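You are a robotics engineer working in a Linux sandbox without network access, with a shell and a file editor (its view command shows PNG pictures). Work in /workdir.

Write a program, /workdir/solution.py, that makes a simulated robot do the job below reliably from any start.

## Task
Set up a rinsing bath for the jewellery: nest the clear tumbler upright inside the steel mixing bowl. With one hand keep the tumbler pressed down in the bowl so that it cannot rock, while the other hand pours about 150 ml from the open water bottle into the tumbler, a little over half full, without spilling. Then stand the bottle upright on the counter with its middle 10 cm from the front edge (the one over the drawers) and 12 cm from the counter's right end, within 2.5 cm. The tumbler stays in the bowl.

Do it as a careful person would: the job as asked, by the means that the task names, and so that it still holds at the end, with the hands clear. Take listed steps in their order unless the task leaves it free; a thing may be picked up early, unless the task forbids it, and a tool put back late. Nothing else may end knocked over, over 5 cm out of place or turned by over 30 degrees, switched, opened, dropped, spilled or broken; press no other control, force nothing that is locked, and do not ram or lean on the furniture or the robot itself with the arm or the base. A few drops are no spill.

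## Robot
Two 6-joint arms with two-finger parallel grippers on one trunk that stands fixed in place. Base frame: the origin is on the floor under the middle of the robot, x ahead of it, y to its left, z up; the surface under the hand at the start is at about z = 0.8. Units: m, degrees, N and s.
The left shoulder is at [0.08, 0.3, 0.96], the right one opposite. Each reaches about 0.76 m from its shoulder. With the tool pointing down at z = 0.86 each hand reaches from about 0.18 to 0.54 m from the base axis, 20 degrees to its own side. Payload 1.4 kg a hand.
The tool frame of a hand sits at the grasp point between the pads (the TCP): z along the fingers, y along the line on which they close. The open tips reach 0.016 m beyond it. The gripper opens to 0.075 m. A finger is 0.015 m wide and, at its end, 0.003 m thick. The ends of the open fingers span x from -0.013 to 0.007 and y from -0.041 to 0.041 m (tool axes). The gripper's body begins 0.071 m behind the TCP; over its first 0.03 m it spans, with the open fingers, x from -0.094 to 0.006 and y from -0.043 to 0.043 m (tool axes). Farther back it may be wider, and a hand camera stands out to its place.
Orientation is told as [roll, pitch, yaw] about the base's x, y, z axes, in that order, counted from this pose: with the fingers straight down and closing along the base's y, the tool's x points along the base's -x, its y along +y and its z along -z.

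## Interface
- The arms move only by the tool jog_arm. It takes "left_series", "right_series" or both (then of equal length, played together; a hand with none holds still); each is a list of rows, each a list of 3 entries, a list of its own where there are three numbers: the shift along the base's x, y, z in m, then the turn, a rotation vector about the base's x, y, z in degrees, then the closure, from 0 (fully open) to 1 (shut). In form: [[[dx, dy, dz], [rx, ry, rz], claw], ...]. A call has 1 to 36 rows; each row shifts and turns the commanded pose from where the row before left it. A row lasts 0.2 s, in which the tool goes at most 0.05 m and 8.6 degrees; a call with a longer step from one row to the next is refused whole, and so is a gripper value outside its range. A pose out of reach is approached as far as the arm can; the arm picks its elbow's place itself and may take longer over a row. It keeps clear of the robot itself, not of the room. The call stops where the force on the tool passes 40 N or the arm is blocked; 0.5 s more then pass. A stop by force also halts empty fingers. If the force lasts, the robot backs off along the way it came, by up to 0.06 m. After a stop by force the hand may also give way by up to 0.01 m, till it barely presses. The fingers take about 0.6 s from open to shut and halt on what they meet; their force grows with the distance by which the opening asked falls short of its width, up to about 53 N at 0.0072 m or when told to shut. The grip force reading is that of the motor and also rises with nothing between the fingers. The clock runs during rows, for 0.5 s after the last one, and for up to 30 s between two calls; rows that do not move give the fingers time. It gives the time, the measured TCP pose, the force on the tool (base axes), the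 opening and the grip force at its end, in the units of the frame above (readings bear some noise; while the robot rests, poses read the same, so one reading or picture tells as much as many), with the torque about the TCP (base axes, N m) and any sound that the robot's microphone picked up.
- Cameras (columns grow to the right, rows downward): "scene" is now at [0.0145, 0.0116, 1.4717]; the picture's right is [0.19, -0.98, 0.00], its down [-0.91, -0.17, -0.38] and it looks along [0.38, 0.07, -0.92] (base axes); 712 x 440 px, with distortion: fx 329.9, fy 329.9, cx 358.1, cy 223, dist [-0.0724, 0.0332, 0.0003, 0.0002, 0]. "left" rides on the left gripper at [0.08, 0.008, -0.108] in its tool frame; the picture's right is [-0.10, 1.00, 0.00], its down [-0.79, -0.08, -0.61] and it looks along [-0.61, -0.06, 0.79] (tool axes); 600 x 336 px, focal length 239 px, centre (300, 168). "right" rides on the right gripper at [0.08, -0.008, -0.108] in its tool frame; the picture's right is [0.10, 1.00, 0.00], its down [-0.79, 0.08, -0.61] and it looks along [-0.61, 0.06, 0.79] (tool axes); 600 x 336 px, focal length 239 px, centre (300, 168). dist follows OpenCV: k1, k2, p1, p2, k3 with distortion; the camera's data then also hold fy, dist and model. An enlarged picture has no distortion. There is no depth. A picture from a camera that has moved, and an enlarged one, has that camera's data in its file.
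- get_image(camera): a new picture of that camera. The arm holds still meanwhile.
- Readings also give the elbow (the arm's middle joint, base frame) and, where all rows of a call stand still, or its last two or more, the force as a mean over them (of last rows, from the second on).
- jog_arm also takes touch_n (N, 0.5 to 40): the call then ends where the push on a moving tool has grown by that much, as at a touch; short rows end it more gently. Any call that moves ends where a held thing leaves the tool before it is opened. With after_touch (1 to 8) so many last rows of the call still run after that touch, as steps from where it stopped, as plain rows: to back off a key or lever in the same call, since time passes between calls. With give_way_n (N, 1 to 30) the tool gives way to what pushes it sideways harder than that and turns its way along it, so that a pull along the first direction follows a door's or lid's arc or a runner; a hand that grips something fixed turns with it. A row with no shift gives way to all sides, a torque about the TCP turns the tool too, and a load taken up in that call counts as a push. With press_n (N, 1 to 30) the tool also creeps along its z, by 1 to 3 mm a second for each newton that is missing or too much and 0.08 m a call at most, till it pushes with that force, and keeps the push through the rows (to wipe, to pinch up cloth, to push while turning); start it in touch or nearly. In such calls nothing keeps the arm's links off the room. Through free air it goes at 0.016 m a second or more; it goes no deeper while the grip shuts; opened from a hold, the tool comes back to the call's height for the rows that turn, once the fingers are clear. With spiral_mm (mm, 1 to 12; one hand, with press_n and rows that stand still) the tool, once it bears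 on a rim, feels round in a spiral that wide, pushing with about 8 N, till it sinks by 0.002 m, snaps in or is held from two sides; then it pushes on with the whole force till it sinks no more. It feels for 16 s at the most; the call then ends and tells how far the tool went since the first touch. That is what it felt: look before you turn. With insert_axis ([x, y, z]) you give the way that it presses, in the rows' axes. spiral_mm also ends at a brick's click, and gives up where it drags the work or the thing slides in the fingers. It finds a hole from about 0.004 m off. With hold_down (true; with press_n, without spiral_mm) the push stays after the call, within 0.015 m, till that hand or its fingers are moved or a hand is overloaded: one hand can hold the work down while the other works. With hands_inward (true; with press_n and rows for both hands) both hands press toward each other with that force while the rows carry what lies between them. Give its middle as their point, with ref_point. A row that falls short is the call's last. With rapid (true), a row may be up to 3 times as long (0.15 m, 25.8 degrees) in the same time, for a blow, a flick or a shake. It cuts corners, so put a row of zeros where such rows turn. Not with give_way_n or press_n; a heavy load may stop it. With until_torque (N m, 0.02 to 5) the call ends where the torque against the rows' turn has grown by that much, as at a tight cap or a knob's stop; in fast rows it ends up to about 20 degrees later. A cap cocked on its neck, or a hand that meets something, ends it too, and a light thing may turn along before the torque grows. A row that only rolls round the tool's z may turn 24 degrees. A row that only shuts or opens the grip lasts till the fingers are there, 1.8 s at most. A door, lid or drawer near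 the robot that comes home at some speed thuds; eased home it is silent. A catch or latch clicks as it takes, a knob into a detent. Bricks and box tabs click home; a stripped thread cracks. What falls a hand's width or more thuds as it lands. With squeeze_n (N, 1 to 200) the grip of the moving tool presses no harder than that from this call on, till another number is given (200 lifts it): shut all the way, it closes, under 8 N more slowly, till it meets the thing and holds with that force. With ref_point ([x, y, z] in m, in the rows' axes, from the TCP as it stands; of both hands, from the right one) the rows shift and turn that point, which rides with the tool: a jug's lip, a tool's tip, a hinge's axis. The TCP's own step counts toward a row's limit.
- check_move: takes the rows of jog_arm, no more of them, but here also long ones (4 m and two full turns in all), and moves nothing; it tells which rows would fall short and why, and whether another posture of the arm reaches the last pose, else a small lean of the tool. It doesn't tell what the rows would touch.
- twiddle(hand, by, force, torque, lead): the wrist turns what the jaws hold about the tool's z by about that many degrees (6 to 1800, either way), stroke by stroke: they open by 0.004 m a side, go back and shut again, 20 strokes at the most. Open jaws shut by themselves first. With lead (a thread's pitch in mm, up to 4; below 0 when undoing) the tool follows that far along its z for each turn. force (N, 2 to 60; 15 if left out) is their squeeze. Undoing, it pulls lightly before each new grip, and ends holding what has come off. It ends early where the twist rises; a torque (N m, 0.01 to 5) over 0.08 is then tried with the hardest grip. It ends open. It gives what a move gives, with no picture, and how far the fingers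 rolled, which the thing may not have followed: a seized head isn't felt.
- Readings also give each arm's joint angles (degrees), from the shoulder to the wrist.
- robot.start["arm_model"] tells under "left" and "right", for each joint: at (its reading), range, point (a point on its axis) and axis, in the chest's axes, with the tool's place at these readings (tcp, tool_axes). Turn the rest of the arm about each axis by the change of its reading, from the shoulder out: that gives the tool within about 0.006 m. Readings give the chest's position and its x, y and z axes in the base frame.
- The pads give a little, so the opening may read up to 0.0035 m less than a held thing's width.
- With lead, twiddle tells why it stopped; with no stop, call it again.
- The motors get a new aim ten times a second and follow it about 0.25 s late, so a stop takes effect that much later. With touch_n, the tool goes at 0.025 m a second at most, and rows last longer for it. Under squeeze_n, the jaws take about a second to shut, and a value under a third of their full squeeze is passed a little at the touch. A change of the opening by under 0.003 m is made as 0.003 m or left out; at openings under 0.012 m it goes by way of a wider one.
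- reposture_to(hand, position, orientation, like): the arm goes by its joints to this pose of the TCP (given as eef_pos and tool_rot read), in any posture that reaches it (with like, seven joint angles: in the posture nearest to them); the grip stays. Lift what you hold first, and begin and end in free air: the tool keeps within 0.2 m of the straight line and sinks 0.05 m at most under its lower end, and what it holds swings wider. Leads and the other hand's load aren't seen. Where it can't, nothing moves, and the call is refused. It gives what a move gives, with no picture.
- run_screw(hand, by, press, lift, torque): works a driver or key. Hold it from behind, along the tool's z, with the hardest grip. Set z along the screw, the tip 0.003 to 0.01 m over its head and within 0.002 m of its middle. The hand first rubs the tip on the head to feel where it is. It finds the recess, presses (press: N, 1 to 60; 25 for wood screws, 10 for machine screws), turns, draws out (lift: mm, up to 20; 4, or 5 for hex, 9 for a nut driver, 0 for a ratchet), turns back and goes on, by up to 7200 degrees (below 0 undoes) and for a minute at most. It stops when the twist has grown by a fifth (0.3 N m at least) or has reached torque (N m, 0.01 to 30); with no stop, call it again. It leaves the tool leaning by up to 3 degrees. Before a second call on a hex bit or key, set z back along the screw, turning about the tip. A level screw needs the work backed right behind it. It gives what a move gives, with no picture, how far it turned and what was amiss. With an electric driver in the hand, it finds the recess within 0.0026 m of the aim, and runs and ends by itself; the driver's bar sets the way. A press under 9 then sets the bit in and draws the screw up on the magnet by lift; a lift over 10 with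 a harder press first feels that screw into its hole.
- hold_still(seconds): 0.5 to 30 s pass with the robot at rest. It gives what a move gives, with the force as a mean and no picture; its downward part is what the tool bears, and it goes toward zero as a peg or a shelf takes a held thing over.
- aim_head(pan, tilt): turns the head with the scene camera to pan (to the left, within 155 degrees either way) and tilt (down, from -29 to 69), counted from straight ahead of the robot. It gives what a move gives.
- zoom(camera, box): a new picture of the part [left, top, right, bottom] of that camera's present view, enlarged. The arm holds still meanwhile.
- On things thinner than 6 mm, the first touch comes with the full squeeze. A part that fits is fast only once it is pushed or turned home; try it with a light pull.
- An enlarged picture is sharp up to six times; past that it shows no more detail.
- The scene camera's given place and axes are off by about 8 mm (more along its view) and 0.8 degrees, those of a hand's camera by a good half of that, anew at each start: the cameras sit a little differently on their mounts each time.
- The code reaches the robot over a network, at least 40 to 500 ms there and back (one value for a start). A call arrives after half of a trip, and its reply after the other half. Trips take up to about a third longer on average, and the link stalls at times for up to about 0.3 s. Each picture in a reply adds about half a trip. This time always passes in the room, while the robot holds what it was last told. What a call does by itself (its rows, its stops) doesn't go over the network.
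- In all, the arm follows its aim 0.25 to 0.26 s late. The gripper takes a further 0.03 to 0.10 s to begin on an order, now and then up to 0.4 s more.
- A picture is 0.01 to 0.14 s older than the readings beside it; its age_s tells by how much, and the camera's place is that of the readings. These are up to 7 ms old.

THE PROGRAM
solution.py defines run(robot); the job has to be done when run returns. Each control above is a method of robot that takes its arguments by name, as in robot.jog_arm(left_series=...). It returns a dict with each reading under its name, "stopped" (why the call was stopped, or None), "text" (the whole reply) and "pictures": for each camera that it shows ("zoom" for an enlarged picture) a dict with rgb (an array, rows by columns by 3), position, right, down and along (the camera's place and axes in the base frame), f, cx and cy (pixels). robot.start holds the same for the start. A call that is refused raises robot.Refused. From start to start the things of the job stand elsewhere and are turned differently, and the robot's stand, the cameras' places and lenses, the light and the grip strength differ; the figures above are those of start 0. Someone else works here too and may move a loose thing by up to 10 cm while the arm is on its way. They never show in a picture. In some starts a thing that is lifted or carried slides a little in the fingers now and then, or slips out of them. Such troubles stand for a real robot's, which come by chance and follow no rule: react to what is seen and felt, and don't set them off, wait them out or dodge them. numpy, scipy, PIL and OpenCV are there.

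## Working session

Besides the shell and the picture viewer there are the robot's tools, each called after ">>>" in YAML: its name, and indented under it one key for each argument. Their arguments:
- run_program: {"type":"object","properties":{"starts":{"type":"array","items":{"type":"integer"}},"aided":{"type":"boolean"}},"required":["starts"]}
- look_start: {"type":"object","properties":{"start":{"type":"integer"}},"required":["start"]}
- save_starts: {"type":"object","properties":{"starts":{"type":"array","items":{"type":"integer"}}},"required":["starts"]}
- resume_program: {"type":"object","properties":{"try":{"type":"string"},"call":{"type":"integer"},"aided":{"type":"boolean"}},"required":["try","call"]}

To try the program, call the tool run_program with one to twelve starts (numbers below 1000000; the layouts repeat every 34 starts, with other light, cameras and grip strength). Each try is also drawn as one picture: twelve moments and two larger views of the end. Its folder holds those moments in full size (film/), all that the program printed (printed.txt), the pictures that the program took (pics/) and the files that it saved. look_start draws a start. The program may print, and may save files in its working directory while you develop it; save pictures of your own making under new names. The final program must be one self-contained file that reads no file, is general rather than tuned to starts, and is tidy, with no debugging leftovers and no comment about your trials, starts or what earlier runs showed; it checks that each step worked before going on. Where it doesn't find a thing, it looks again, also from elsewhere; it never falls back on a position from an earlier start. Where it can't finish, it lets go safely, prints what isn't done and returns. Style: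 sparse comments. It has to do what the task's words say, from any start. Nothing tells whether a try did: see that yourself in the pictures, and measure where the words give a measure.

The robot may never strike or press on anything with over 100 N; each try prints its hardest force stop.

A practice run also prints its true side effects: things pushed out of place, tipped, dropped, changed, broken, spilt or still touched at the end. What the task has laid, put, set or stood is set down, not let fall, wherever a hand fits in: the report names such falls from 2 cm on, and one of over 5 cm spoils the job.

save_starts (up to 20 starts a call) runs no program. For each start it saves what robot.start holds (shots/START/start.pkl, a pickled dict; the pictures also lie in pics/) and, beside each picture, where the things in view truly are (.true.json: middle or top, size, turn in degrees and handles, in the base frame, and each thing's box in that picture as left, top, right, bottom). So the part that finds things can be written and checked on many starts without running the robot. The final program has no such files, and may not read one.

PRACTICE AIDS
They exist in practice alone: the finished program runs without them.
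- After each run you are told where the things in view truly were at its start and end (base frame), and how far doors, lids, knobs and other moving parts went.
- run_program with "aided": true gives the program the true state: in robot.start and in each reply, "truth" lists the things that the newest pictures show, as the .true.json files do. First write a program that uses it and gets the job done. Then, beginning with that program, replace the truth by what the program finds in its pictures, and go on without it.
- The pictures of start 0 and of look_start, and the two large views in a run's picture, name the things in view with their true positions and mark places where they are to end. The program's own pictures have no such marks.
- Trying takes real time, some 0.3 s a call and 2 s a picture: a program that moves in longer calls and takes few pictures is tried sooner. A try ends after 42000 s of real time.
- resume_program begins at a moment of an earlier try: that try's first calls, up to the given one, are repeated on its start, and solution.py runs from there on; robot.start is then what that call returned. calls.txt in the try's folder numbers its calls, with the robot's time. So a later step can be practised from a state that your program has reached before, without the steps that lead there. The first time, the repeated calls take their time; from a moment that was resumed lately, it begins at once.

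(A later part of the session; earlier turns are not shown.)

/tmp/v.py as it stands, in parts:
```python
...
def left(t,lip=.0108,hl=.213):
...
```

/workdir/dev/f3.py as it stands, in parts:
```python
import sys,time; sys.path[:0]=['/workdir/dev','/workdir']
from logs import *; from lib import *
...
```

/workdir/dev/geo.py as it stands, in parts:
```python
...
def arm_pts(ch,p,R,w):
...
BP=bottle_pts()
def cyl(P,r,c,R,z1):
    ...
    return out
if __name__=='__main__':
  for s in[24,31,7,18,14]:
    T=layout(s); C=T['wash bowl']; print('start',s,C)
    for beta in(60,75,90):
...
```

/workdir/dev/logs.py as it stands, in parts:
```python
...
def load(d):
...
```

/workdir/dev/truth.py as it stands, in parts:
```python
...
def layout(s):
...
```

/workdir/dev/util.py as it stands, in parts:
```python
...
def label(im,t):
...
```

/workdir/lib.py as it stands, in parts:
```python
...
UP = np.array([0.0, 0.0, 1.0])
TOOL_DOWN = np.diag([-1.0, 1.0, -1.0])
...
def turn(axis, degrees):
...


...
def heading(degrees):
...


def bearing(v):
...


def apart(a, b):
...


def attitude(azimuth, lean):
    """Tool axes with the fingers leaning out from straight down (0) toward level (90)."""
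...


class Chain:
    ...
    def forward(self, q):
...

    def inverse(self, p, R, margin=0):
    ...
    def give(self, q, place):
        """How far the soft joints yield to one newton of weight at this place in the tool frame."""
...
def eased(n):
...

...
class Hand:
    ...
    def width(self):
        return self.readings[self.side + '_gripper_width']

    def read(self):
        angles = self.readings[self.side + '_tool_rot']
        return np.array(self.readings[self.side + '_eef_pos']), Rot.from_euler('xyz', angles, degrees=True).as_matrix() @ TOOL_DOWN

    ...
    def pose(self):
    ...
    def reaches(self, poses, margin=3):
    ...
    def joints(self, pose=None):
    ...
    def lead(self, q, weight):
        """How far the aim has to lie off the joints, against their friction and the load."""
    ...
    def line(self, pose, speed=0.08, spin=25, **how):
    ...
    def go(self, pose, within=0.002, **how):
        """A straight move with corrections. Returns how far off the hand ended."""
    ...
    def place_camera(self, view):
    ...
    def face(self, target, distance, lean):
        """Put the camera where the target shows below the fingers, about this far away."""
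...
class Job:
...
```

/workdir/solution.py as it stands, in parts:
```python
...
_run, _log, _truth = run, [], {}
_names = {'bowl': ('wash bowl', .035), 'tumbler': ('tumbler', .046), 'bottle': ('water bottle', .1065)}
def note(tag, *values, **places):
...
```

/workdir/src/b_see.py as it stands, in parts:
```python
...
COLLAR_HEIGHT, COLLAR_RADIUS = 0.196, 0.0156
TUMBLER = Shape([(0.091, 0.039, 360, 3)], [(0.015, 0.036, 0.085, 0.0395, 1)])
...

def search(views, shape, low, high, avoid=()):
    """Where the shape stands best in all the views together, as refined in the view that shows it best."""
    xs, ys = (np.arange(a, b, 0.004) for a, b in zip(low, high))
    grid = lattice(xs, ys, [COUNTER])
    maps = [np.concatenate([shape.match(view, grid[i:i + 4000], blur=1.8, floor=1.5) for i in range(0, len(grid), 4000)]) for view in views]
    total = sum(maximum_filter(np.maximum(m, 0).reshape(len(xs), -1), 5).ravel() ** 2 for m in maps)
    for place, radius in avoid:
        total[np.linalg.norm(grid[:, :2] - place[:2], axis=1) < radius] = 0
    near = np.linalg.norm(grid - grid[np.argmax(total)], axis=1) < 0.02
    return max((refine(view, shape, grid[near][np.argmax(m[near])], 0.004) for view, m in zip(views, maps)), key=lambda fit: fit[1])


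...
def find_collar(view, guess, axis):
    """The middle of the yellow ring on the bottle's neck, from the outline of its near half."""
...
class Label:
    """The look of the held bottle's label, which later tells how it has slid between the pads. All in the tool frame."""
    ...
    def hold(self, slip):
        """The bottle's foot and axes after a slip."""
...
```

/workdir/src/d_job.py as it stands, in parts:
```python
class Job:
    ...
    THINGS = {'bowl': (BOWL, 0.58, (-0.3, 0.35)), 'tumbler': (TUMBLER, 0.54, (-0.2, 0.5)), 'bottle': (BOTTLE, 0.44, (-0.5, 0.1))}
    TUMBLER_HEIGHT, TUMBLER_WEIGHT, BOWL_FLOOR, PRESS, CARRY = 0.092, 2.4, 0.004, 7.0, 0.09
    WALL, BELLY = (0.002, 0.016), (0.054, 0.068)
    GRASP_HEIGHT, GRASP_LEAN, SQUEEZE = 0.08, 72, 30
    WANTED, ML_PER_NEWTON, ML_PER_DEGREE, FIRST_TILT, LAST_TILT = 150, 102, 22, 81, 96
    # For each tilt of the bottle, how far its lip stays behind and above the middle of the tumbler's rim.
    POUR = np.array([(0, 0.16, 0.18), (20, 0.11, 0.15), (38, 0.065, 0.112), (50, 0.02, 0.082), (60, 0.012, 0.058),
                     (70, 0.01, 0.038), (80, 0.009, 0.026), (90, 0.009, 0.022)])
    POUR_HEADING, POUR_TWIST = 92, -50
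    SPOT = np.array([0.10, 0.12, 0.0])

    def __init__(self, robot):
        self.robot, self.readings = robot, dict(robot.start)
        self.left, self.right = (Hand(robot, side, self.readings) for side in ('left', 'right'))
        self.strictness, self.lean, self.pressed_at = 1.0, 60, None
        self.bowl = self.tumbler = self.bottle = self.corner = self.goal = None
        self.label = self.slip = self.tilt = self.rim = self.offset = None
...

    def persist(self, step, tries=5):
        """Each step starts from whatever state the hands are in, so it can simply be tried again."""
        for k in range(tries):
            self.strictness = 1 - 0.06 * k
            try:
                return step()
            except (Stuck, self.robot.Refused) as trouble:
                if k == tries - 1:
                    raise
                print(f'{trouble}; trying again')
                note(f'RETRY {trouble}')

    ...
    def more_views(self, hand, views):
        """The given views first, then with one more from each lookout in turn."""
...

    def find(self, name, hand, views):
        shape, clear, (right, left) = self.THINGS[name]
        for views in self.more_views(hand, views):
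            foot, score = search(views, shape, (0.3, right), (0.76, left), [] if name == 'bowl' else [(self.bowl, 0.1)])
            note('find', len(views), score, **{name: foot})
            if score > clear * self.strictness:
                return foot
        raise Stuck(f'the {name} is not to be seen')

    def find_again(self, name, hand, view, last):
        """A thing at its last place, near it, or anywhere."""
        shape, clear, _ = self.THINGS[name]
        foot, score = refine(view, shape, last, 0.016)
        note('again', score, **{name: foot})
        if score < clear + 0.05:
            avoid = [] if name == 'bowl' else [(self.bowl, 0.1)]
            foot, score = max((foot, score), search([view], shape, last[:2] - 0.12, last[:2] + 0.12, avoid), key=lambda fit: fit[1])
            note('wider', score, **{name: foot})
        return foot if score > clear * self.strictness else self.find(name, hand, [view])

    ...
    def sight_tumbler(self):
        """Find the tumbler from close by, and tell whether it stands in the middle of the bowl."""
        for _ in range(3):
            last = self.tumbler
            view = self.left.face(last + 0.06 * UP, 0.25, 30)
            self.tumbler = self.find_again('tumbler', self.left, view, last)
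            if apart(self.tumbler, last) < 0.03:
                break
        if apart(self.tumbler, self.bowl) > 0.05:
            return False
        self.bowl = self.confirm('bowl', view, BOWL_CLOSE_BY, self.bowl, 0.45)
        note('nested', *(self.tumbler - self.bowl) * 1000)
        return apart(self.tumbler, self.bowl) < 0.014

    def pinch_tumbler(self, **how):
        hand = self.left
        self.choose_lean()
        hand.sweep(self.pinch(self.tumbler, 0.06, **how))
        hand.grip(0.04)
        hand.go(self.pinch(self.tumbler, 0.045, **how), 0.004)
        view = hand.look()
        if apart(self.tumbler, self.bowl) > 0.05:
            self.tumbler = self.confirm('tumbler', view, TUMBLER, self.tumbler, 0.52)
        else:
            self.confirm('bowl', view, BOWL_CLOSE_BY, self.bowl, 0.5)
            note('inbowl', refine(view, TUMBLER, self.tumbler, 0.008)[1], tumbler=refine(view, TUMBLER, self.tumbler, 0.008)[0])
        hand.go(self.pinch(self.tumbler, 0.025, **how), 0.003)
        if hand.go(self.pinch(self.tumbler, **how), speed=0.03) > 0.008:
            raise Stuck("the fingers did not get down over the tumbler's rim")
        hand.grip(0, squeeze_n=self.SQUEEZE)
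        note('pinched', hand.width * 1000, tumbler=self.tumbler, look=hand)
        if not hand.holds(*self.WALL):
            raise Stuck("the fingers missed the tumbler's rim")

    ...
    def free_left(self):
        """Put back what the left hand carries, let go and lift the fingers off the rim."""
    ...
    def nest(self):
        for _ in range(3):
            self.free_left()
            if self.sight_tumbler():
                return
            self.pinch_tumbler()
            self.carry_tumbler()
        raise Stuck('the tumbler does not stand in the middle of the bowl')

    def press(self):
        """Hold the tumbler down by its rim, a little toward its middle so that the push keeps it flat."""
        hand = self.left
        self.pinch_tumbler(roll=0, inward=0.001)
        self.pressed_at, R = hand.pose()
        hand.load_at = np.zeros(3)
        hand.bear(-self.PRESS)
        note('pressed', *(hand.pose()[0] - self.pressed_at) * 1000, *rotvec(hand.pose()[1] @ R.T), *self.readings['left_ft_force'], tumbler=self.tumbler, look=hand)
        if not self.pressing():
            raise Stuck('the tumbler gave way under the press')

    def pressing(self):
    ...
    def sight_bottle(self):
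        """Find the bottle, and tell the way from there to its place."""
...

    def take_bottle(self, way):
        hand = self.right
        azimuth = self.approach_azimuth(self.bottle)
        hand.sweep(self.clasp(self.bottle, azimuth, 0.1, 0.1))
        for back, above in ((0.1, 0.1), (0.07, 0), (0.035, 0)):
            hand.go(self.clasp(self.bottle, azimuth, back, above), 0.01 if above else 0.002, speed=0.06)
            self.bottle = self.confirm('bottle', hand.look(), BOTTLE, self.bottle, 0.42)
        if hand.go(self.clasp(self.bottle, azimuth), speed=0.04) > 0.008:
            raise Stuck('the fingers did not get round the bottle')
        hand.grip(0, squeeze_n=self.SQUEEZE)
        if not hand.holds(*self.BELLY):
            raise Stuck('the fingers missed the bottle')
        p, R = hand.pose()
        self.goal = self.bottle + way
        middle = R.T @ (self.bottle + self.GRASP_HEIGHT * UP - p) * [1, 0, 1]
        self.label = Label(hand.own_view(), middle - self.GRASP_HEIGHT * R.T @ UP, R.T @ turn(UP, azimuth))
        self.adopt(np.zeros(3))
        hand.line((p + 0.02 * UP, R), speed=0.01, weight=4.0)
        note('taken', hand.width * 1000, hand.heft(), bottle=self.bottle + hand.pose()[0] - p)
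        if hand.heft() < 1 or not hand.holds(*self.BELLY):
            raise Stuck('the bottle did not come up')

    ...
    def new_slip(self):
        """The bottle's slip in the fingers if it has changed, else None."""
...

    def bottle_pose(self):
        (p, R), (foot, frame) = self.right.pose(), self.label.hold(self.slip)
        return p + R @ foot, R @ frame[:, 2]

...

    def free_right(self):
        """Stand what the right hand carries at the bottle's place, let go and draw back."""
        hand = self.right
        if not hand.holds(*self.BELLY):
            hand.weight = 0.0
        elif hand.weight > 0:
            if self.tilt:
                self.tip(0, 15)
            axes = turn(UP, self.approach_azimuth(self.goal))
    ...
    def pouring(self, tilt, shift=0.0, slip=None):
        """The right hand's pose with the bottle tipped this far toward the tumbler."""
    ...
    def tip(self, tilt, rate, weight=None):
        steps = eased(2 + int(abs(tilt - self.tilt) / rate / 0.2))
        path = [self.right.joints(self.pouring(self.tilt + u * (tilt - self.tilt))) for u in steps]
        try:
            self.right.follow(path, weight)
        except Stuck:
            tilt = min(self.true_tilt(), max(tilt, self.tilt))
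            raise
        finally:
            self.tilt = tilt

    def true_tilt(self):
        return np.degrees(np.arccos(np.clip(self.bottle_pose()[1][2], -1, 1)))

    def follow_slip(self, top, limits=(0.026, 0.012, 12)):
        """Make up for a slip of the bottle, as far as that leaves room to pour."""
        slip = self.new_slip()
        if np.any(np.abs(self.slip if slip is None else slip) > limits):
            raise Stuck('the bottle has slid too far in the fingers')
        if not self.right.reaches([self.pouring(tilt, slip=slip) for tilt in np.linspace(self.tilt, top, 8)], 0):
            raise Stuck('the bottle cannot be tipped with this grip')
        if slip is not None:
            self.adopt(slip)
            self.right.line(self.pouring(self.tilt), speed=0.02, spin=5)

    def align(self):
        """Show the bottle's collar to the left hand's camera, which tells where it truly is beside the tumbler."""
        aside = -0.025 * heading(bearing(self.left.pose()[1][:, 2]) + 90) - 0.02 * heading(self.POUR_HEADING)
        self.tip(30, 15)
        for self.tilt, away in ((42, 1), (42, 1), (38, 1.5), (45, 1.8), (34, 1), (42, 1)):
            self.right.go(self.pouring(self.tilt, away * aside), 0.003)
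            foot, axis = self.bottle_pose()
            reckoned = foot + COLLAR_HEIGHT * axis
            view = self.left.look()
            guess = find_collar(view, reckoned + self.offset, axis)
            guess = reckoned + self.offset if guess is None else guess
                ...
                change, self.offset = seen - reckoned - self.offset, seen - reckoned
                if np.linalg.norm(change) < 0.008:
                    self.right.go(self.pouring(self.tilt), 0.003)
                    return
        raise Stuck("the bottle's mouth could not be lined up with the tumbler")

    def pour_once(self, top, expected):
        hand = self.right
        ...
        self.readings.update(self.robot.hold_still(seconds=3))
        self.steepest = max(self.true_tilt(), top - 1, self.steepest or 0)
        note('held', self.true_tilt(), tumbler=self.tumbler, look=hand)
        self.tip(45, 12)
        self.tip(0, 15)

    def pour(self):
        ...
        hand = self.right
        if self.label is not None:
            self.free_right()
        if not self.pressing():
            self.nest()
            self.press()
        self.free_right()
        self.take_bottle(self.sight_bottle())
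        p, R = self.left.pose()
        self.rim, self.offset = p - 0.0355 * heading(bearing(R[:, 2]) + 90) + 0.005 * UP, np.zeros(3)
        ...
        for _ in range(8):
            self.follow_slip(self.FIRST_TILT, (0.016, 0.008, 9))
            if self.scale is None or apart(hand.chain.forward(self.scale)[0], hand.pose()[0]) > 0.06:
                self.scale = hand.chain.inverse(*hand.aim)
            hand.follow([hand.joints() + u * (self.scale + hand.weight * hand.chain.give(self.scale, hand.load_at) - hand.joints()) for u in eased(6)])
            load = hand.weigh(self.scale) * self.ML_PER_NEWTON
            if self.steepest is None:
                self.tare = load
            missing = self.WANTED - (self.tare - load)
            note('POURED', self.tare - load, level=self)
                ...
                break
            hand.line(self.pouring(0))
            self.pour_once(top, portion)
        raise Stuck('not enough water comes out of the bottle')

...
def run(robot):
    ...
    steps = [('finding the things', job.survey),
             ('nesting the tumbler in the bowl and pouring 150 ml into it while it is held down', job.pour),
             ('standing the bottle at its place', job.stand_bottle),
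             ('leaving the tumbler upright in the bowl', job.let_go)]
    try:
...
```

```bash
cd /workdir && python - <<'E'
s=open('src/d_job.py').read()
def rep(a,b,n=1):
    global s
    assert s.count(a)>=1,a
    s=s.replace(a,b)
rep("def persist(self, step, tries=5):","def persist(self, step, tries=7):")
rep("self.strictness = 1 - 0.06 * k","self.strictness = max(1 - 0.07 * k, 0.8)")
rep("""    def find(self, name, hand, views):
        shape, clear, (right, left) = self.THINGS[name]
        for views in self.more_views(hand, views):
            foot, score = search(views, shape, (0.3, right), (0.76, left), [] if name == 'bowl' else [(self.bowl, 0.1)])
""","""    def taken_up(self, name):
        \"\"\"The ring (middle, inner and outer radius) in which the bowl leaves no room for a thing.\"\"\"
        return None if name == 'bowl' else (self.bowl, 0.02 if name == 'tumbler' else 0, 0.1)

    def find(self, name, hand, views):
        shape, clear, (right, left) = self.THINGS[name]
        for views in self.more_views(hand, views):
            foot, score = search(views, shape, (0.3, right), (0.76, left), self.taken_up(name))
""")
rep("""            avoid = [] if name == 'bowl' else [(self.bowl, 0.1)]
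            foot, score = max((foot, score), search([view], shape, last[:2] - 0.12, last[:2] + 0.12, avoid), key=lambda fit: fit[1])
""","""            moved = search([view], shape, last[:2] - 0.12, last[:2] + 0.12, self.taken_up(name))
            foot, score = max((foot, score), moved, key=lambda fit: fit[1])
""")
rep("""        hand = self.left
        self.pinch_tumbler(roll=0, inward=0.001)
""","""        hand = self.left
        self.nest()
        self.pinch_tumbler(roll=0, inward=0.001)
""")
rep("""        steps = eased(2 + int(abs(tilt - self.tilt) / rate / 0.2))
        path = [self.right.joints(self.pouring(self.tilt + u * (tilt - self.tilt))) for u in steps]
        try:
            self.right.follow(path, weight)
""","""        hand, steps = self.right, eased(4 + int(abs(tilt - self.tilt) / rate / 0.2))
        astray = hand.joints() - hand.joints(self.pouring(self.tilt))
        path = [hand.joints(self.pouring(self.tilt + u * (tilt - self.tilt))) + (1 - u) * astray for u in steps]
        try:
            hand.follow(path, weight)
""")
rep("""    def true_tilt(self):
        return np.degrees(np.arccos(np.clip(self.bottle_pose()[1][2], -1, 1)))
""","""    def true_tilt(self, slip=None):
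        return np.degrees(np.arccos(np.clip(self.bottle_pose(slip)[1][2], -1, 1)))
""")
rep("""    def bottle_pose(self):
        (p, R), (foot, frame) = self.right.pose(), self.label.hold(self.slip)
""","""    def bottle_pose(self, slip=None):
        (p, R), (foot, frame) = self.right.pose(), self.label.hold(self.slip if slip is None else slip)
""")
rep("""                if np.linalg.norm(change) < 0.008:
                    self.right.go(self.pouring(self.tilt), 0.003)
                    return
""","""                if np.linalg.norm(change) < 0.008:
                    return
""")
rep("""        self.steepest = max(self.true_tilt(), top - 1, self.steepest or 0)
        note('held', self.true_tilt(), tumbler=self.tumbler, look=hand)
""","""        self.steepest = max(top + self.true_tilt(self.new_slip()) - self.true_tilt(), self.steepest or 0)
        note('held', self.true_tilt(), self.steepest, tumbler=self.tumbler)
""")
rep("""        if self.label is not None:
            self.free_right()
        if not self.pressing():
            self.nest()
            self.press()
        self.free_right()
        self.take_bottle(self.sight_bottle())
""","""        self.free_right()
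        if not self.pressing():
            self.press()
        self.take_bottle(self.sight_bottle())
        if self.steepest is not None:
            self.steepest -= 0.7
""")
rep("""            hand.follow([hand.joints() + u * (self.scale + hand.weight * hand.chain.give(self.scale, hand.load_at) - hand.joints()) for u in eased(6)])
""","")
rep("""            if self.steepest is None:
                self.tare = load
""","""            if self.tare is None:
                self.tare = load
""")
rep("""            hand.line(self.pouring(0))
            self.pour_once(top, portion)""","""            self.pour_once(top, portion)""")
rep("""        for _ in range(3):
            self.free_right()
            way = self.sight_bottle()
            note('STOOD', *way * 1000)
            if np.linalg.norm(way) < 0.013 / self.strictness ** 2:
""","""        for tolerance in (0.012, 0.016, 0.02):
            self.free_right()
            way = self.sight_bottle()
            note('STOOD', *way * 1000)
            if np.linalg.norm(way) < tolerance:
""")
rep("""        self.nest()
        note('end', tumbler=self.tumbler, fill=self)
""","""        self.free_left()
        self.confirm('tumbler', self.left.face(self.tumbler + 0.06 * UP, 0.22, 30), TUMBLER, self.tumbler, 0.45)
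        note('end', fill=self)
""")
rep("""             ('nesting the tumbler in the bowl and pouring 150 ml into it while it is held down', job.pour),
""","""             ('nesting the tumbler in the bowl and holding it down', job.press),
             ('pouring 150 ml into the tumbler', job.pour),
""")
rep("""             ('leaving the tumbler upright in the bowl', job.let_go)]""","""             ('checking that the tumbler stays in the bowl', job.let_go)]""")
open('src/d_job.py','w').write(s)
s=open('src/b_see.py').read()
rep("def search(views, shape, low, high, avoid=()):","def search(views, shape, low, high, avoid=None):")
rep("""    for place, radius in avoid:
        total[np.linalg.norm(grid[:, :2] - place[:2], axis=1) < radius] = 0
""","""    if avoid:
        distance = apart(grid.T, avoid[0])
        total[(distance >= avoid[1]) & (distance < avoid[2])] = 0
""")
open('src/b_see.py','w').write(s)
E
cat > dev/tail.py <<'E'


import pickle, time, traceback
_run, _log, _truth, _notes = run, [], {}, []
_names = {'bowl': ('wash bowl', .035), 'tumbler': ('tumbler', .046), 'bottle': ('water bottle', .1065)}
_f = lambda v: str(np.round(v * 1000).astype(int).tolist()).replace(', ', ',')
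def _ring(seen, rim, guess, axis):
    b, t = _truth.get('water bottle'), _truth.get('tumbler')
    text = ' None' if seen is None else f' seen-rim {_f(seen - rim)} seen-guess {_f(seen - guess)}'
    if b and t:
        ring = np.array(b['centre']) + (0.196 - 0.1065) * axis
        text += f" true {_f(ring - np.array(t['centre']) - 0.046 * UP)} t{b.get('tilt')} tumbler t{t.get('tilt', 0)}"
    return text
def note(tag, *values, look=None, ring=None, top=None, level=None, fill=None, **places):
    extra = ''
    if look and _truth: look.picture()
    if top:
        foot, axis = top.bottle_pose(); guess = foot + COLLAR_HEIGHT * axis
        v = top.left.picture(); top.left.place_camera(v)
        ring = (find_collar(v, guess + top.offset, axis), top.rim, guess, axis)
    if ring: extra = _ring(*ring)
    if fill:
        v = fill.left.picture(); fill.left.place_camera(v); fill.left.close_up(v, fill.tumbler + 0.06 * UP, 0.06)
    text = f'{len(_log) - 1} {tag} ' + ' '.join(f'{v:.2f}' if abs(v) < 10 else f'{v:.1f}' for v in values)
    for k, p in places.items():
        t = _truth.get(_names[k][0]) if k in _names else _truth.get('lid')
        if p is None: text += f' {k} None'
        elif t:
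            true = np.array(t['centre']) - ([0, 0, _names[k][1]] if k in _names else [.21, .15, .006])
            text += f' {k}{_f(p - true)}' + (f"t{t['tilt']}" if t.get('tilt') else '')
        else: text += f' {k}@{_f(p)}'
    _notes.append(text + extra)
class _Proxy:
    def __init__(self, robot):
        self._r = robot; self.start = robot.start; self.Refused = robot.Refused; self._keep('start', {}, robot.start)
    def _keep(self, name, kw, r):
        for t in r.get('truth') or []:
            if 'centre' in t: _truth[t['name']] = t
        e = dict(r); e['pictures'] = {c: {**p, 'rgb': cv2.imencode('.png', p['rgb'])[1].tobytes()} for c, p in (r.get('pictures') or {}).items()}
        _log.append((name, kw, e)); return r
    def __getattr__(self, name):
        return lambda **kw: self._keep(name, kw, getattr(self._r, name)(**kw))
def run(robot):
    try: _run(_Proxy(robot))
    except Exception: _notes.append(traceback.format_exc()); print(traceback.format_exc()[-300:])
    finally: pickle.dump(_log, open('log.pkl', 'wb')); open('notes.txt', 'w').write('\n'.join(_notes) + '\n')
E
cat > build.sh <<'E'
#!/bin/bash
cd /workdir; cat src/*.py > /tmp/full.py; grep -v '^ *note(' /tmp/full.py > final.py
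(cat /tmp/full.py; echo; echo; echo 'def note(*a, **k): pass') > lib.py
if [ "$1" = final ]; then cp final.py solution.py; else cat /tmp/full.py dev/tail.py > solution.py; fi
python -c "import solution, final"
E
./build.sh
cat > dev/mock.py <<'E'
"kinematic dry run of the job logic, vision replaced by the truth"
import sys,pickle,io,contextlib; sys.path[:0]=['/workdir/dev','/workdir']
import lib; from lib import *; from truth import layout
import geo
from scipy.spatial import cKDTree
VT=np.array([[66,488],[70,475],[74,452],[78,411],[80,378],[82,337],[90,152],[96,40]])
class Rob:
    class Refused(Exception): pass
    def __init__(s,n): s.start=pickle.load(open(f'/workdir/shots/{n}/start.pkl','rb')); s.t=0; s.track=[]; s.aim={}; s.far=0; s.slip=np.zeros(3); s.vol=481
    def hold_still(s,seconds):
        s.vol=min(s.vol,np.interp(s.job.tilt,*VT.T)); return {}
    def jog_arm(s,squeeze_n=None,**kw):
        (k,rows),=kw.items(); side=k[:-7]; h=getattr(s.job,side); aim=s.aim.get(side,h.aim); text=''; out={}
        assert 1<=len(rows)<=36
        for d,r,c in rows:
            if np.linalg.norm(d)>.05 or np.linalg.norm(r)>8.6: raise s.Refused(f'long row {np.linalg.norm(d)} {np.linalg.norm(r)}')
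        for d,r,c in rows: aim=aim[0]+d,turn(r,1)@aim[1]; s.t+=.2
        s.aim[side]=aim; s.t+=.6
        w=0.075*(1-c) if c<1 else (0.006 if side=='left' else 0.061)
        q=h.chain.inverse(*aim,-30)
        if q is None or np.any(q>h.chain.HIGH+4) or np.any(q<h.chain.LOW-4): s.far+=1; print('FAR',side,None if q is None else np.round(q))
        qa=q.copy()
        for _ in range(3): qa=q-h.lead(qa,h.weight)
        p,R=h.chain.forward(qa)
        return {side+'_eef_pos':p,side+'_tool_rot':Rot.from_matrix(R@TOOL_DOWN).as_euler('xyz',degrees=True),side+'_gripper_width':w,'stopped':None,'text':''}
def dry(n,move=None,slip=None,seed=0,vol=481):
    rng=np.random.default_rng(seed); T=layout(n); rob=Rob(n); rob.vol=vol; K=T['corner']
    P={k:np.r_[T[m][:2],.8] for k,m in(('bowl','wash bowl'),('tumbler','tumbler'),('bottle','water bottle'))}
    moved=None
    if move:
        for _ in range(999):
            c=P[move]+rng.uniform(.06,.1)*heading(rng.uniform(0,360)); rad={'bowl':.085,'tumbler':.04,'bottle':.032}
            if K[0]+rad[move]<c[0]<K[0]+.25-rad[move] and c[1]>K[1]+.04 and all(apart(c,P[k])>rad[k]+rad[move]+.015 for k in P if k!=move) and (move!='bowl' or apart(c,K+[.1,.12,0])>.14): moved=c; break
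    worst={}
    def rec(k,v,tag):
        if v<worst.get(k,(9,))[0]: worst[k]=(v,tag)
    class H(Hand):
        def picture(s,box=None): return None
        look=own_view=picture
        def calibrate(s,v): pass
        def close_up(s,*a): pass
        def weigh(s,aim,strokes=12): s.weight=rob.vol/102+.2; rob.t+=35; return s.weight
        def follow(s,path,weight=None,rest=1):
            path=list(path); job=rob.job; other=job.left if s.side=='right' else job.right
            fn=[f.function for f in __import__('inspect').stack()[1:6] if hasattr(Job,f.function)][0]
            O=geo.arm_pts(geo.L if other.side=='left' else geo.Rr,*other.pose(),other.width)
            for q in path[::3]+path[-1:]:
                p,R=s.chain.forward(q); A=geo.arm_pts(geo.L if s.side=='left' else geo.Rr,p,R,s.width)
                if A is None or O is None: continue
                X,r=A[:2]; held=s.claw==1 and s.weight>0
                if s.side=='right' and held:
                    f,fr=job.label.hold(rob.slip); B=(geo.BP@fr.T+f)@R.T+p
                    rec('bot-left',(np.linalg.norm(B[:,None]-O[0][None],axis=2)-O[1]).min(),fn); rec('bot-tum',geo.cyl(B,0*B[:,0],P['tumbler'],.04,.896),fn); rec('bot-bowl',geo.cyl(B,0*B[:,0],P['bowl'],.085,.869),fn)
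                elif not(s.side=='right' and fn in('take_bottle','free_right')): rec(s.side[0]+'-bot',geo.cyl(X,r,P['bottle'],.032,1.013) if not(job.right.claw==1) else 1,fn)
                rec('arms',(np.linalg.norm(X[:,None]-O[0][None],axis=2)-r[:,None]-O[1]).min(),fn)
                over=X[:,0]>K[0]-r
                if over.any() and fn!='survey': rec('top',(X[over,2]-r[over]).min()-.8,fn)
                rec(s.side[0]+'-bowl',geo.cyl(X,r,P['bowl'],.085,.869),fn)
                if s.side=='right': rec('r-tum',geo.cyl(X,r,P['tumbler'],.04,.896),fn)
            super().follow(path,weight,rest)
    class Lb(Label):
        def __init__(s,v,foot,frame): s.foot,s.frame=foot,frame; rob.slip=np.zeros(3)
        def track(s,v):
            nonlocal slip
            if slip is not None and (rob.job.tilt or 0)>50: rob.slip=np.array(slip,float); slip=None
            return rob.slip.copy()
    class J(Job):
        def __init__(s,r): super().__init__(r); rob.job=s
        def find(s,name,hand,views):
            if seed==0:
                for _ in s.more_views(hand,[]): pass
            return P[name].copy()
        def find_again(s,name,hand,view,last):
            if name==move and moved is not None and P[name] is not moved and not done: P[name]=moved; done.append(1)
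            return P[name].copy()
        def confirm(s,name,*a): return P[name].copy()
        def lower_tumbler(s): super().lower_tumbler(); P['tumbler']=s.tumbler.copy()
        def free_right(s):
            h=s.right.claw==1
            if h: P['bottle']=s.goal.copy()
            super().free_right()
    done=[]
    lib.Hand=H; lib.Label=Lb; lib.Job=J; lib.find_corner=lambda *a:np.r_[K[:2],.8]; lib.find_collar=lambda v,g,a:g; lib.refine=lambda v,s,g,r:(g,1)
    rob.start['left_ft_force']=[0,0,0]
    out=io.StringIO()
    with contextlib.redirect_stdout(out): lib.run(rob)
    lib.Hand,lib.Label,lib.Job=Hand,Label,Job
    print(n,move or'',f't={rob.t:.0f} lean {rob.job.lean}',out.getvalue().replace('\n',' ')[:330],{k:(round(v*1000),t) for k,(v,t) in worst.items() if v<0.012},flush=True)
if __name__=='__main__':
    mode=sys.argv[1]
    for n in map(int,sys.argv[2:]):
        if mode=='plain': dry(n)
        elif mode=='low': dry(n,seed=1,vol=300)
        elif mode=='slip': dry(n,slip=[-.024,0,-8 if n%2 else 8],seed=1)
        else: dry(n,move=mode,seed=n+1)
E
time python dev/mock.py plain 0 5
```

```text
0  t=368 lean 60 Poured about 149 ml. Done.  {'l-bowl': (8, 'lower_tumbler'), 'r-bot': (2, 'survey')}
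5  t=366 lean 60 Poured about 149 ml. Done.  {'l-bowl': (8, 'lower_tumbler')}
real	0m7.633s
user	0m6.895s
sys	0m0.909s
```

```bash
cd /workdir && (python dev/mock.py plain $(seq 0 33) > /tmp/a.txt 2>&1 & python dev/mock.py slip $(seq 0 33) > /tmp/b.txt 2>&1; wait); for f in a b; do sed "s/'l-bowl': ([0-9]*, '[a-z_]*'),* *//; s/Poured about//" /tmp/$f.txt | cut -c1-260; done; grep -o "'l-bowl': ([-0-9]*" /tmp/a.txt | sort | uniq -c
```

```text
0  t=368 lean 60  149 ml. Done.  {'r-bot': (2, 'survey')}
1  t=371 lean 60  149 ml. Done.  {}
2  t=371 lean 60  149 ml. Done.  {}
3  t=374 lean 60  149 ml. Done.  {}
4  t=372 lean 60  149 ml. Done.  {}
5  t=366 lean 60  149 ml. Done.  {}
6  t=372 lean 60  149 ml. Done.  {}
7  t=379 lean 60  149 ml. Done.  {}
8  t=377 lean 60  149 ml. Done.  {}
9  t=370 lean 60  149 ml. Done.  {}
10  t=378 lean 60  149 ml. Done.  {}
11  t=377 lean 60  149 ml. Done.  {'r-bot': (-2, 'survey')}
12  t=377 lean 60  149 ml. Done.  {}
13  t=378 lean 60  149 ml. Done.  {}
14  t=377 lean 60  149 ml. Done.  {}
15  t=378 lean 60  149 ml. Done.  {}
16  t=374 lean 60  149 ml. Done.  {}
17  t=369 lean 60  149 ml. Done.  {}
18  t=373 lean 60  149 ml. Done.  {}
19  t=373 lean 60  149 ml. Done.  {'r-bot': (6, 'survey')}
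20  t=378 lean 60  149 ml. Done.  {}
21  t=374 lean 60  149 ml. Done.  {}
22  t=377 lean 60  149 ml. Done.  {}
23  t=367 lean 60  149 ml. Done.  {'r-bot': (3, 'survey')}
24  t=371 lean 60  149 ml. Done.  {'r-bot': (7, 'survey')}
25  t=378 lean 60  149 ml. Done.  {}
26  t=378 lean 60  149 ml. Done.  {}
27  t=372 lean 60  149 ml. Done.  {}
28  t=376 lean 60  149 ml. Done.  {}
29  t=376 lean 60  149 ml. Done.  {}
30  t=373 lean 60  149 ml. Done.  {'r-bot': (-19, 'survey')}
31  t=366 lean 60  149 ml. Done.  {'r-bot': (3, 'survey')}
32  t=368 lean 60  149 ml. Done.  {'r-bot': (3, 'survey')}
33  t=366 lean 60  149 ml. Done.  {}
0  t=436 lean 60 the bottle has slid too far in the fingers; trying again  150 ml. Done.  {'r-bot': (2, 'survey')}
1  t=438 lean 60 the bottle has slid too far in the fingers; trying again  150 ml. Done.  {'arms': (-4, 'tip'), 'r-bowl': (9, 'tip'), 'r-tum': (8, 'tip')}
2  t=440 lean 60 the bottle has slid too far in the fingers; trying again  150 ml. Done.  {}
3  t=442 lean 60 the bottle has slid too far in the fingers; trying again  150 ml. Done.  {'arms': (-7, 'tip'), 'r-bowl': (9, 'tip'), 'r-tum': (8, 'tip')}
4  t=440 lean 60 the bottle has slid too far in the fingers; trying again  150 ml. Done.  {}
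5  t=429 lean 60 the bottle has slid too far in the fingers; trying again  150 ml. Done.  {'arms': (-4, 'tip'), 'r-bowl': (9, 'tip'), 'r-tum': (8, 'tip')}
6  t=441 lean 60 the bottle has slid too far in the fingers; trying again  150 ml. Done.  {}
7  t=447 lean 60 the bottle has slid too far in the fingers; trying again  150 ml. Done.  {'arms': (-8, 'tip'), 'r-bowl': (9, 'tip'), 'r-tum': (8, 'tip')}
8  t=446 lean 60 the bottle has slid too far in the fingers; trying again  150 ml. Done.  {}
9  t=428 lean 60 the bottle has slid too far in the fingers; trying again  150 ml. Done.  {'arms': (-3, 'tip'), 'r-bowl': (9, 'tip'), 'r-tum': (8, 'tip')}
10  t=450 lean 60 the bottle has slid too far in the fingers; trying again  150 ml. Done.  {}
11  t=444 lean 60 the bottle has slid too far in the fingers; trying again  150 ml. Done.  {'arms': (-7, 'tip'), 'r-bot': (-2, 'survey'), 'r-bowl': (9, 'tip'), 'r-tum': (8, 'tip')}
12  t=445 lean 60 the bottle has slid too far in the fingers; trying again  150 ml. Done.  {}
13  t=445 lean 60 the bottle has slid too far in the fingers; trying again  150 ml. Done.  {'arms': (-4, 'tip'), 'r-bowl': (9, 'tip'), 'r-tum': (8, 'tip')}
14  t=446 lean 60 the bottle has slid too far in the fingers; trying again  150 ml. Done.  {}
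15  t=432 lean 60 the bottle cannot be tipped with this grip; trying again  149 ml. Done.  {}
16  t=442 lean 60 the bottle has slid too far in the fingers; trying again  150 ml. Done.  {}
17  t=424 lean 60 the bottle has slid too far in the fingers; trying again  150 ml. Done.  {'arms': (1, 'tip'), 'r-bowl': (9, 'tip'), 'r-tum': (8, 'tip')}
18  t=442 lean 60 the bottle has slid too far in the fingers; trying again  150 ml. Done.  {}
19  t=440 lean 60 the bottle has slid too far in the fingers; trying again  150 ml. Done.  {'arms': (-5, 'tip'), 'r-bot': (6, 'survey'), 'r-bowl': (9, 'tip'), 'r-tum': (8, 'tip')}
20  t=447 lean 60 the bottle has slid too far in the fingers; trying again  150 ml. Done.  {}
21  t=440 lean 60 the bottle has slid too far in the fingers; trying again  150 ml. Done.  {'arms': (-2, 'tip'), 'r-bowl': (9, 'tip'), 'r-tum': (8, 'tip')}
22  t=444 lean 60 the bottle has slid too far in the fingers; trying again  150 ml. Done.  {}
23  t=432 lean 60 the bottle has slid too far in the fingers; trying again  150 ml. Done.  {'arms': (0, 'tip'), 'r-bot': (3, 'survey'), 'r-bowl': (9, 'tip'), 'r-tum': (8, 'tip')}
24  t=440 lean 60 the bottle has slid too far in the fingers; trying again  150 ml. Done.  {'r-bot': (7, 'survey')}
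25  t=448 lean 60 the bottle has slid too far in the fingers; trying again  150 ml. Done.  {'arms': (-10, 'tip'), 'r-bowl': (9, 'tip'), 'r-tum': (8, 'tip')}
26  t=450 lean 60 the bottle has slid too far in the fingers; trying again  150 ml. Done.  {}
27  t=439 lean 60 the bottle has slid too far in the fingers; trying again  150 ml. Done.  {'arms': (-4, 'tip'), 'r-bowl': (9, 'tip'), 'r-tum': (8, 'tip')}
28  t=444 lean 60 the bottle has slid too far in the fingers; trying again  150 ml. Done.  {}
29  t=443 lean 60 the bottle has slid too far in the fingers; trying again  150 ml. Done.  {'arms': (-8, 'tip'), 'r-bowl': (9, 'tip'), 'r-tum': (8, 'tip')}
30  t=442 lean 60 the bottle has slid too far in the fingers; trying again  150 ml. Done.  {'r-bot': (-19, 'survey')}
31  t=424 lean 60 the bottle has slid too far in the fingers; trying again  150 ml. Done.  {'arms': (0, 'tip'), 'r-bot': (3, 'survey'), 'r-bowl': (9, 'tip'), 'r-tum': (8, 'tip')}
32  t=436 lean 60 the bottle has slid too far in the fingers; trying again  150 ml. Done.  {'r-bot': (3, 'survey')}
33  t=432 lean 60 the bottle has slid too far in the fingers; trying again  150 ml. Done.  {'arms': (-3, 'tip'), 'r-bowl': (9, 'tip'), 'r-tum': (8, 'tip')}
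     34 'l-bowl': (8
```

```bash
cd /workdir && cat > dev/geo3.py <<'E'
import sys,pickle; sys.path[:0]=['/workdir/dev','/workdir']
from lib import *; from truth import layout; import geo
class R_: pass
def job(n):
    r=R_(); r.start=pickle.load(open(f'/workdir/shots/{n}/start.pkl','rb')); j=Job(r); T=layout(n)
    j.bowl=np.r_[T['wash bowl'][:2],.8]; j.tumbler=j.bowl+.004*UP; j.rim=j.tumbler+.092*UP; j.offset=np.zeros(3)
    L=Label.__new__(Label); L.frame=attitude(0,72).T; L.foot=L.frame@(-.08*UP); j.label=L; j.slip=np.zeros(3); j.K=T['corner']; return j
def ev(j,slip,extra=-10,lean=60,show=False):
    az=bearing(j.bowl-j.left.chain.base)+extra; p=j.tumbler+.087*UP+.0355*heading(az+90); A=geo.arm_pts(geo.L,p,attitude(az,lean),.007)
    if A is None: return -.099,0,0,0
    best=[9,9,9,9]
    for t in(0,42,60,70,78,84,88):
        p,R=j.pouring(t,slip=np.array(slip,float)); B=geo.arm_pts(geo.Rr,p,R,.061)
        if B is None or not j.right.reaches([(p,R)],1): return -.099,0,0,0
        d=np.linalg.norm(B[0][:,None]-A[0][None],axis=2)-B[1][:,None]-A[1]; k=np.unravel_index(d.argmin(),d.shape)
        if show: print(t,round(d.min()*1000),np.round(R.T@(B[0][k[0]]-p),3),np.round(attitude(az,lean).T@(A[0][k[1]]-j.rim-.0355*heading(az+90)),3))
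        f,fr=j.label.hold(np.array(slip,float)); P=(geo.BP@fr.T+f)@R.T+p
        over=B[0][:,0]>j.K[0]-B[1]
        v=[d.min(),(np.linalg.norm(P[:,None]-A[0][None],axis=2)-A[1]).min(),min(geo.cyl(B[0],B[1],j.bowl,.085,.869),geo.cyl(B[0],B[1],j.bowl,.04,.896),(B[0][over,2]-B[1][over]).min()-.8),(np.maximum(j.K[0]+0.257-np.r_[B[0],P][:,0],np.r_[B[0],P][:,2]-0.885)).min()]
        best=np.minimum(best,v)
    return best
if __name__=='__main__':
    ev(job(25),[0,0,0],show=True)
    J=[job(n) for n in(25,7,3,31,15,18,14,24,0,2)]
    for extra,lean in((-10,60),(-20,60),(0,60),(-10,54)):
      for hd,tw in((92,-50),(100,-50),(108,-50),(100,-58),(92,-42),(100,-42)):
        Job.POUR_HEADING,Job.POUR_TWIST=hd,tw; out=[]
        for slip in([0,0,0],[-.02,0,6]):
            X=np.array([ev(j,slip,extra,lean) for j in J]); out.append(f'{np.round(X[:,0]*1000).astype(int)} {np.round(X[X[:,0]>-.09,1:].min(0)*1000).astype(int) if (X[:,0]>-.09).any() else None}')
        print(extra,lean,hd,tw,*out)
E
python dev/geo3.py
```

```text
0 131 [-0.04   0.045 -0.015] [-0.09  -0.055 -0.066]
42 64 [-0.094  0.063 -0.066] [-0.056 -0.055 -0.066]
60 41 [-0.094  0.063 -0.066] [-0.006 -0.055 -0.066]
70 33 [-0.085  0.    -0.105] [-0.073 -0.055 -0.066]
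78 25 [-0.089 -0.04  -0.166] [-0.09  -0.055 -0.086]
84 18 [-0.088 -0.041 -0.166] [-0.09  -0.055 -0.086]
88 15 [-0.087 -0.042 -0.166] [-0.09  -0.055 -0.086]
-10 60 92 -50 [15 21 21 29 17 25 22 25 21 20] [14 16 50] [ 9 10 10 16  8 13 11 15 13 10] [14 14 52]
-10 60 100 -50 [22 25 26 33 21 29 26 31 30 25] [12 16 23] [11 13 13 19 10 15 13 18 16 12] [12 14 23]
-10 60 108 -50 [27 29 29 36 25 32 30 35 33 29] [10 16 -4] [14 16 16 22 13 18 16 20 19 15] [10 14 -4]
-10 60 100 -58 [23 25 25 31 22 28 25 30 29 24] [12 12 23] [14 15 15 20 13 17 15 19 17 14] [12 13 23]
-10 60 92 -42 [ 11  17  17  24 -99  20  17  21  18  16] [15 20 49] [ 6  8  8 14  5 11  9 13 12  8] [15 16 51]
-10 60 100 -42 [18 20 20 27 17 23 21 26 24 20] [13 20 23] [ 9 11 11 17  8 14 12 16 15 11] [13 16 23]
-20 60 92 -50 [17 26 27 33 21 30 27 29 26 26] [12 16 50] [12 13 14 19 11 16 14 18 17 13] [12 14 52]
-20 60 100 -50 [27 30 30 37 26 33 30 36 34 29] [10 16 23] [14 16 17 22 13 19 17 21 20 16] [10 14 23]
-20 60 108 -50 [31 33 34 39 30 36 34 38 37 33] [ 7 16 -4] [17 19 20 25 16 22 20 24 23 19] [ 7 14 -4]
-20 60 100 -58 [27 29 29 35 26 32 29 34 32 28] [10 12 23] [16 18 18 24 15 20 18 22 21 17] [10 13 23]
-20 60 92 -42 [ 13  21  21  28 -99  24  21  25  21  20] [12 20 49] [10 12 12 18  9 15 13 17 16 12] [12 16 51]
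-20 60 100 -42 [22 24 25 31 21 28 25 30 29 24] [10 20 23] [13 15 15 21 12 18 16 20 19 15] [10 16 23]
0 60 92 -50 [13 16 16 24 12 19 16 21 18 15] [17 16 50] [ 7  8  8 12  5  9  8 11 10  7] [17 14 52]
0 60 100 -50 [17 20 20 28 16 24 20 27 25 19] [15 16 23] [ 8  9 10 15  8 12 10 14 13  9] [15 14 23]
0 60 108 -50 [21 24 24 32 20 28 25 30 29 24] [13 16 -4] [10 12 12 18  9 15 13 17 15 12] [13 14 -4]
0 60 100 -58 [19 21 21 27 18 24 22 26 25 21] [15 12 23] [13 13 13 16 12 14 13 16 15 13] [15 13 23]
0 60 92 -42 [ 10  13  13  19 -99  16  14  18  15  12] [17 20 49] [ 3  4  4 10  2  7  5  9  8  4] [17 16 51]
0 60 100 -42 [14 16 16 23 13 19 17 21 20 16] [15 20 23] [ 5  7  7 14  4 10  8 12 11  7] [15 16 23]
-10 54 92 -50 [13 14 14 19 12 16 14 18 17 14] [13 16 50] [ 9 10 10  8  9  9 10  8  9 10] [13 14 52]
-10 54 100 -50 [15 16 16 21 14 19 17 20 19 16] [10 16 23] [10  9  9  9 10  8  9  9  8  9] [10 14 23]
-10 54 108 -50 [17 19 19 24 16 21 19 23 22 18] [ 8 16 -4] [ 9  8  8 11  9  9  8 10  9  8] [ 8 14 -4]
-10 54 100 -58 [15 17 17 21 15 19 17 20 19 16] [11 12 23] [ 8  9 10 13  7 12 10 13 12  9] [11 13 23]
-10 54 92 -42 [ 14  16  17  20 -99  19  17  18  16  16] [13 20 49] [8 8 7 6 8 6 7 5 6 8] [13 16 51]
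-10 54 100 -42 [17 19 19 23 16 20 19 22 21 19] [11 20 23] [7 6 6 7 8 6 6 6 6 6] [11 16 23]
```

```bash
cd /workdir && sed -i 's/POUR_HEADING, POUR_TWIST = 92, -50/POUR_HEADING, POUR_TWIST = 99, -53/; s/limits=(0.026, 0.012, 12)/limits=(0.023, 0.012, 11)/; s/(0.016, 0.008, 9))/(0.012, 0.008, 8))/' src/d_job.py && ./build.sh && python - <<'E'
s=open('dev/mock.py').read()
s=s.replace("geo.cyl(X,r,P['bottle'],.032,1.013) if not(job.right.claw==1) else 1,fn)","(cKDTree(geo.BP+P['bottle']).query(X)[0]-r).min() if not(job.right.claw==1) else 1,fn+str(round(p[2],2)))")
s=s.replace("slip=[-.024,0,-8 if n%2 else 8]","slip=[-.021,0,-8 if n%2 else 8]")
s=s.replace("rec('arms',(np.linalg.norm(X[:,None]-O[0][None],axis=2)-r[:,None]-O[1]).min(),fn)","rec('arms',(np.linalg.norm(X[:,None]-O[0][None],axis=2)-r[:,None]-O[1]).min(),fn+str(round(job.tilt or 0)))")
open('dev/mock.py','w').write(s)
E
(python dev/mock.py plain 0 11 19 23 24 30 31 32 > /tmp/a.txt 2>&1;  python dev/mock.py slip 1 3 7 15 25 2 14 >> /tmp/a.txt 2>&1; python dev/mock.py low 0 2 14 15 24 >> /tmp/a.txt 2>&1;  python dev/mock.py tumbler $(seq 0 33) | grep -v 'lean 60 Poured about 1[45][0-9] ml. Done.  {.l-bowl.: ([0-9]*, .[a-z_]*.)}' >> /tmp/a.txt 2>&1) & (for m in bowl bottle; do python dev/mock.py $m $(seq 0 33); done | grep -v 'lean 60 Poured about 1[45][0-9] ml. Done.  {.l-bowl.: ([0-9]*, .[a-z_]*.)}' > /tmp/b.txt 2>&1); wait; for f in a b; do sed "s/'l-bowl': ([0-9]*, '[a-z_]*'),* *//; s/Poured about//" /tmp/$f.txt | cut -c1-300; done
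```

```text
0  t=368 lean 60  149 ml. Done.  {'r-bot': (8, 'survey0.89')}
11  t=378 lean 60  149 ml. Done.  {'r-bot': (4, 'survey0.89')}
19  t=374 lean 60  149 ml. Done.  {'r-bot': (11, 'survey0.89')}
23  t=371 lean 60  149 ml. Done.  {}
24  t=371 lean 60  149 ml. Done.  {}
30  t=374 lean 60  149 ml. Done.  {'r-bot': (-3, 'survey0.88')}
31  t=370 lean 60  149 ml. Done.  {}
32  t=368 lean 60  149 ml. Done.  {'r-bot': (8, 'survey0.89')}
1  t=438 lean 60 the bottle has slid too far in the fingers; trying again  150 ml. Done.  {'arms': (2, 'tip73'), 'r-bowl': (9, 'tip'), 'r-tum': (8, 'tip')}
3  t=442 lean 60 the bottle has slid too far in the fingers; trying again  150 ml. Done.  {'arms': (0, 'tip73'), 'r-bowl': (9, 'tip'), 'r-tum': (8, 'tip')}
7  t=446 lean 60 the bottle has slid too far in the fingers; trying again  150 ml. Done.  {'arms': (0, 'tip73'), 'r-bowl': (9, 'tip'), 'r-tum': (8, 'tip')}
15  t=449 lean 60 the bottle has slid too far in the fingers; trying again  150 ml. Done.  {'arms': (-5, 'tip73'), 'r-bowl': (9, 'tip'), 'r-tum': (8, 'tip')}
25  t=448 lean 60 the bottle has slid too far in the fingers; trying again  150 ml. Done.  {'arms': (-3, 'tip73'), 'r-bowl': (9, 'tip'), 'r-tum': (8, 'tip')}
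2  t=441 lean 60 the bottle has slid too far in the fingers; trying again  150 ml. Done.  {}
14  t=447 lean 60 the bottle has slid too far in the fingers; trying again  150 ml. Done.  {}
0  t=451 lean 60  150 ml. Done.  {'r-bot': (8, 'survey0.89')}
2  t=451 lean 60  150 ml. Done.  {}
14  t=456 lean 60  150 ml. Done.  {}
15  t=460 lean 60  150 ml. Done.  {}
24  t=454 lean 60  150 ml. Done.  {}
0 tumbler t=319 lean 60  149 ml. Done.  {'r-bot': (8, 'survey0.89')}
11 tumbler t=325 lean 60  149 ml. Done.  {'r-bot': (4, 'survey0.89')}
19 tumbler t=324 lean 60  149 ml. Done.  {'r-bot': (11, 'survey0.89')}
30 tumbler t=323 lean 60  149 ml. Done.  {'r-bot': (-3, 'survey0.88')}
32 tumbler t=319 lean 60  149 ml. Done.  {'r-bot': (8, 'survey0.89')}
0 bowl t=323 lean 60  149 ml. Done.  {'r-bot': (8, 'survey0.89')}
11 bowl t=329 lean 60  149 ml. Done.  {'r-bot': (4, 'survey0.89')}
18 bowl t=366 lean 65 the left hand cannot reach the tumbler or the bowl; trying again  149 ml. Done.  {}
19 bowl t=327 lean 60  149 ml. Done.  {'r-bot': (11, 'survey0.89')}
27 bowl t=327 lean 60  149 ml. Done.  {'r-bowl': (7, 'take_bottle')}
30 bowl t=325 lean 60  149 ml. Done.  {'r-bot': (-3, 'survey0.88')}
32 bowl t=322 lean 60  149 ml. Done.  {'r-bot': (8, 'survey0.89'), 'r-bowl': (4, 'take_bottle')}
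0 bottle t=319 lean 60  149 ml. Done.  {'r-bot': (8, 'survey0.89')}
11 bottle t=325 lean 60  149 ml. Done.  {'r-bot': (4, 'survey0.89')}
19 bottle t=321 lean 60  149 ml. Done.  {'r-bot': (11, 'survey0.89')}
30 bottle t=322 lean 60  149 ml. Done.  {'r-bot': (-3, 'survey0.88')}
32 bottle t=319 lean 60  149 ml. Done.  {'r-bot': (8, 'survey0.89')}
```

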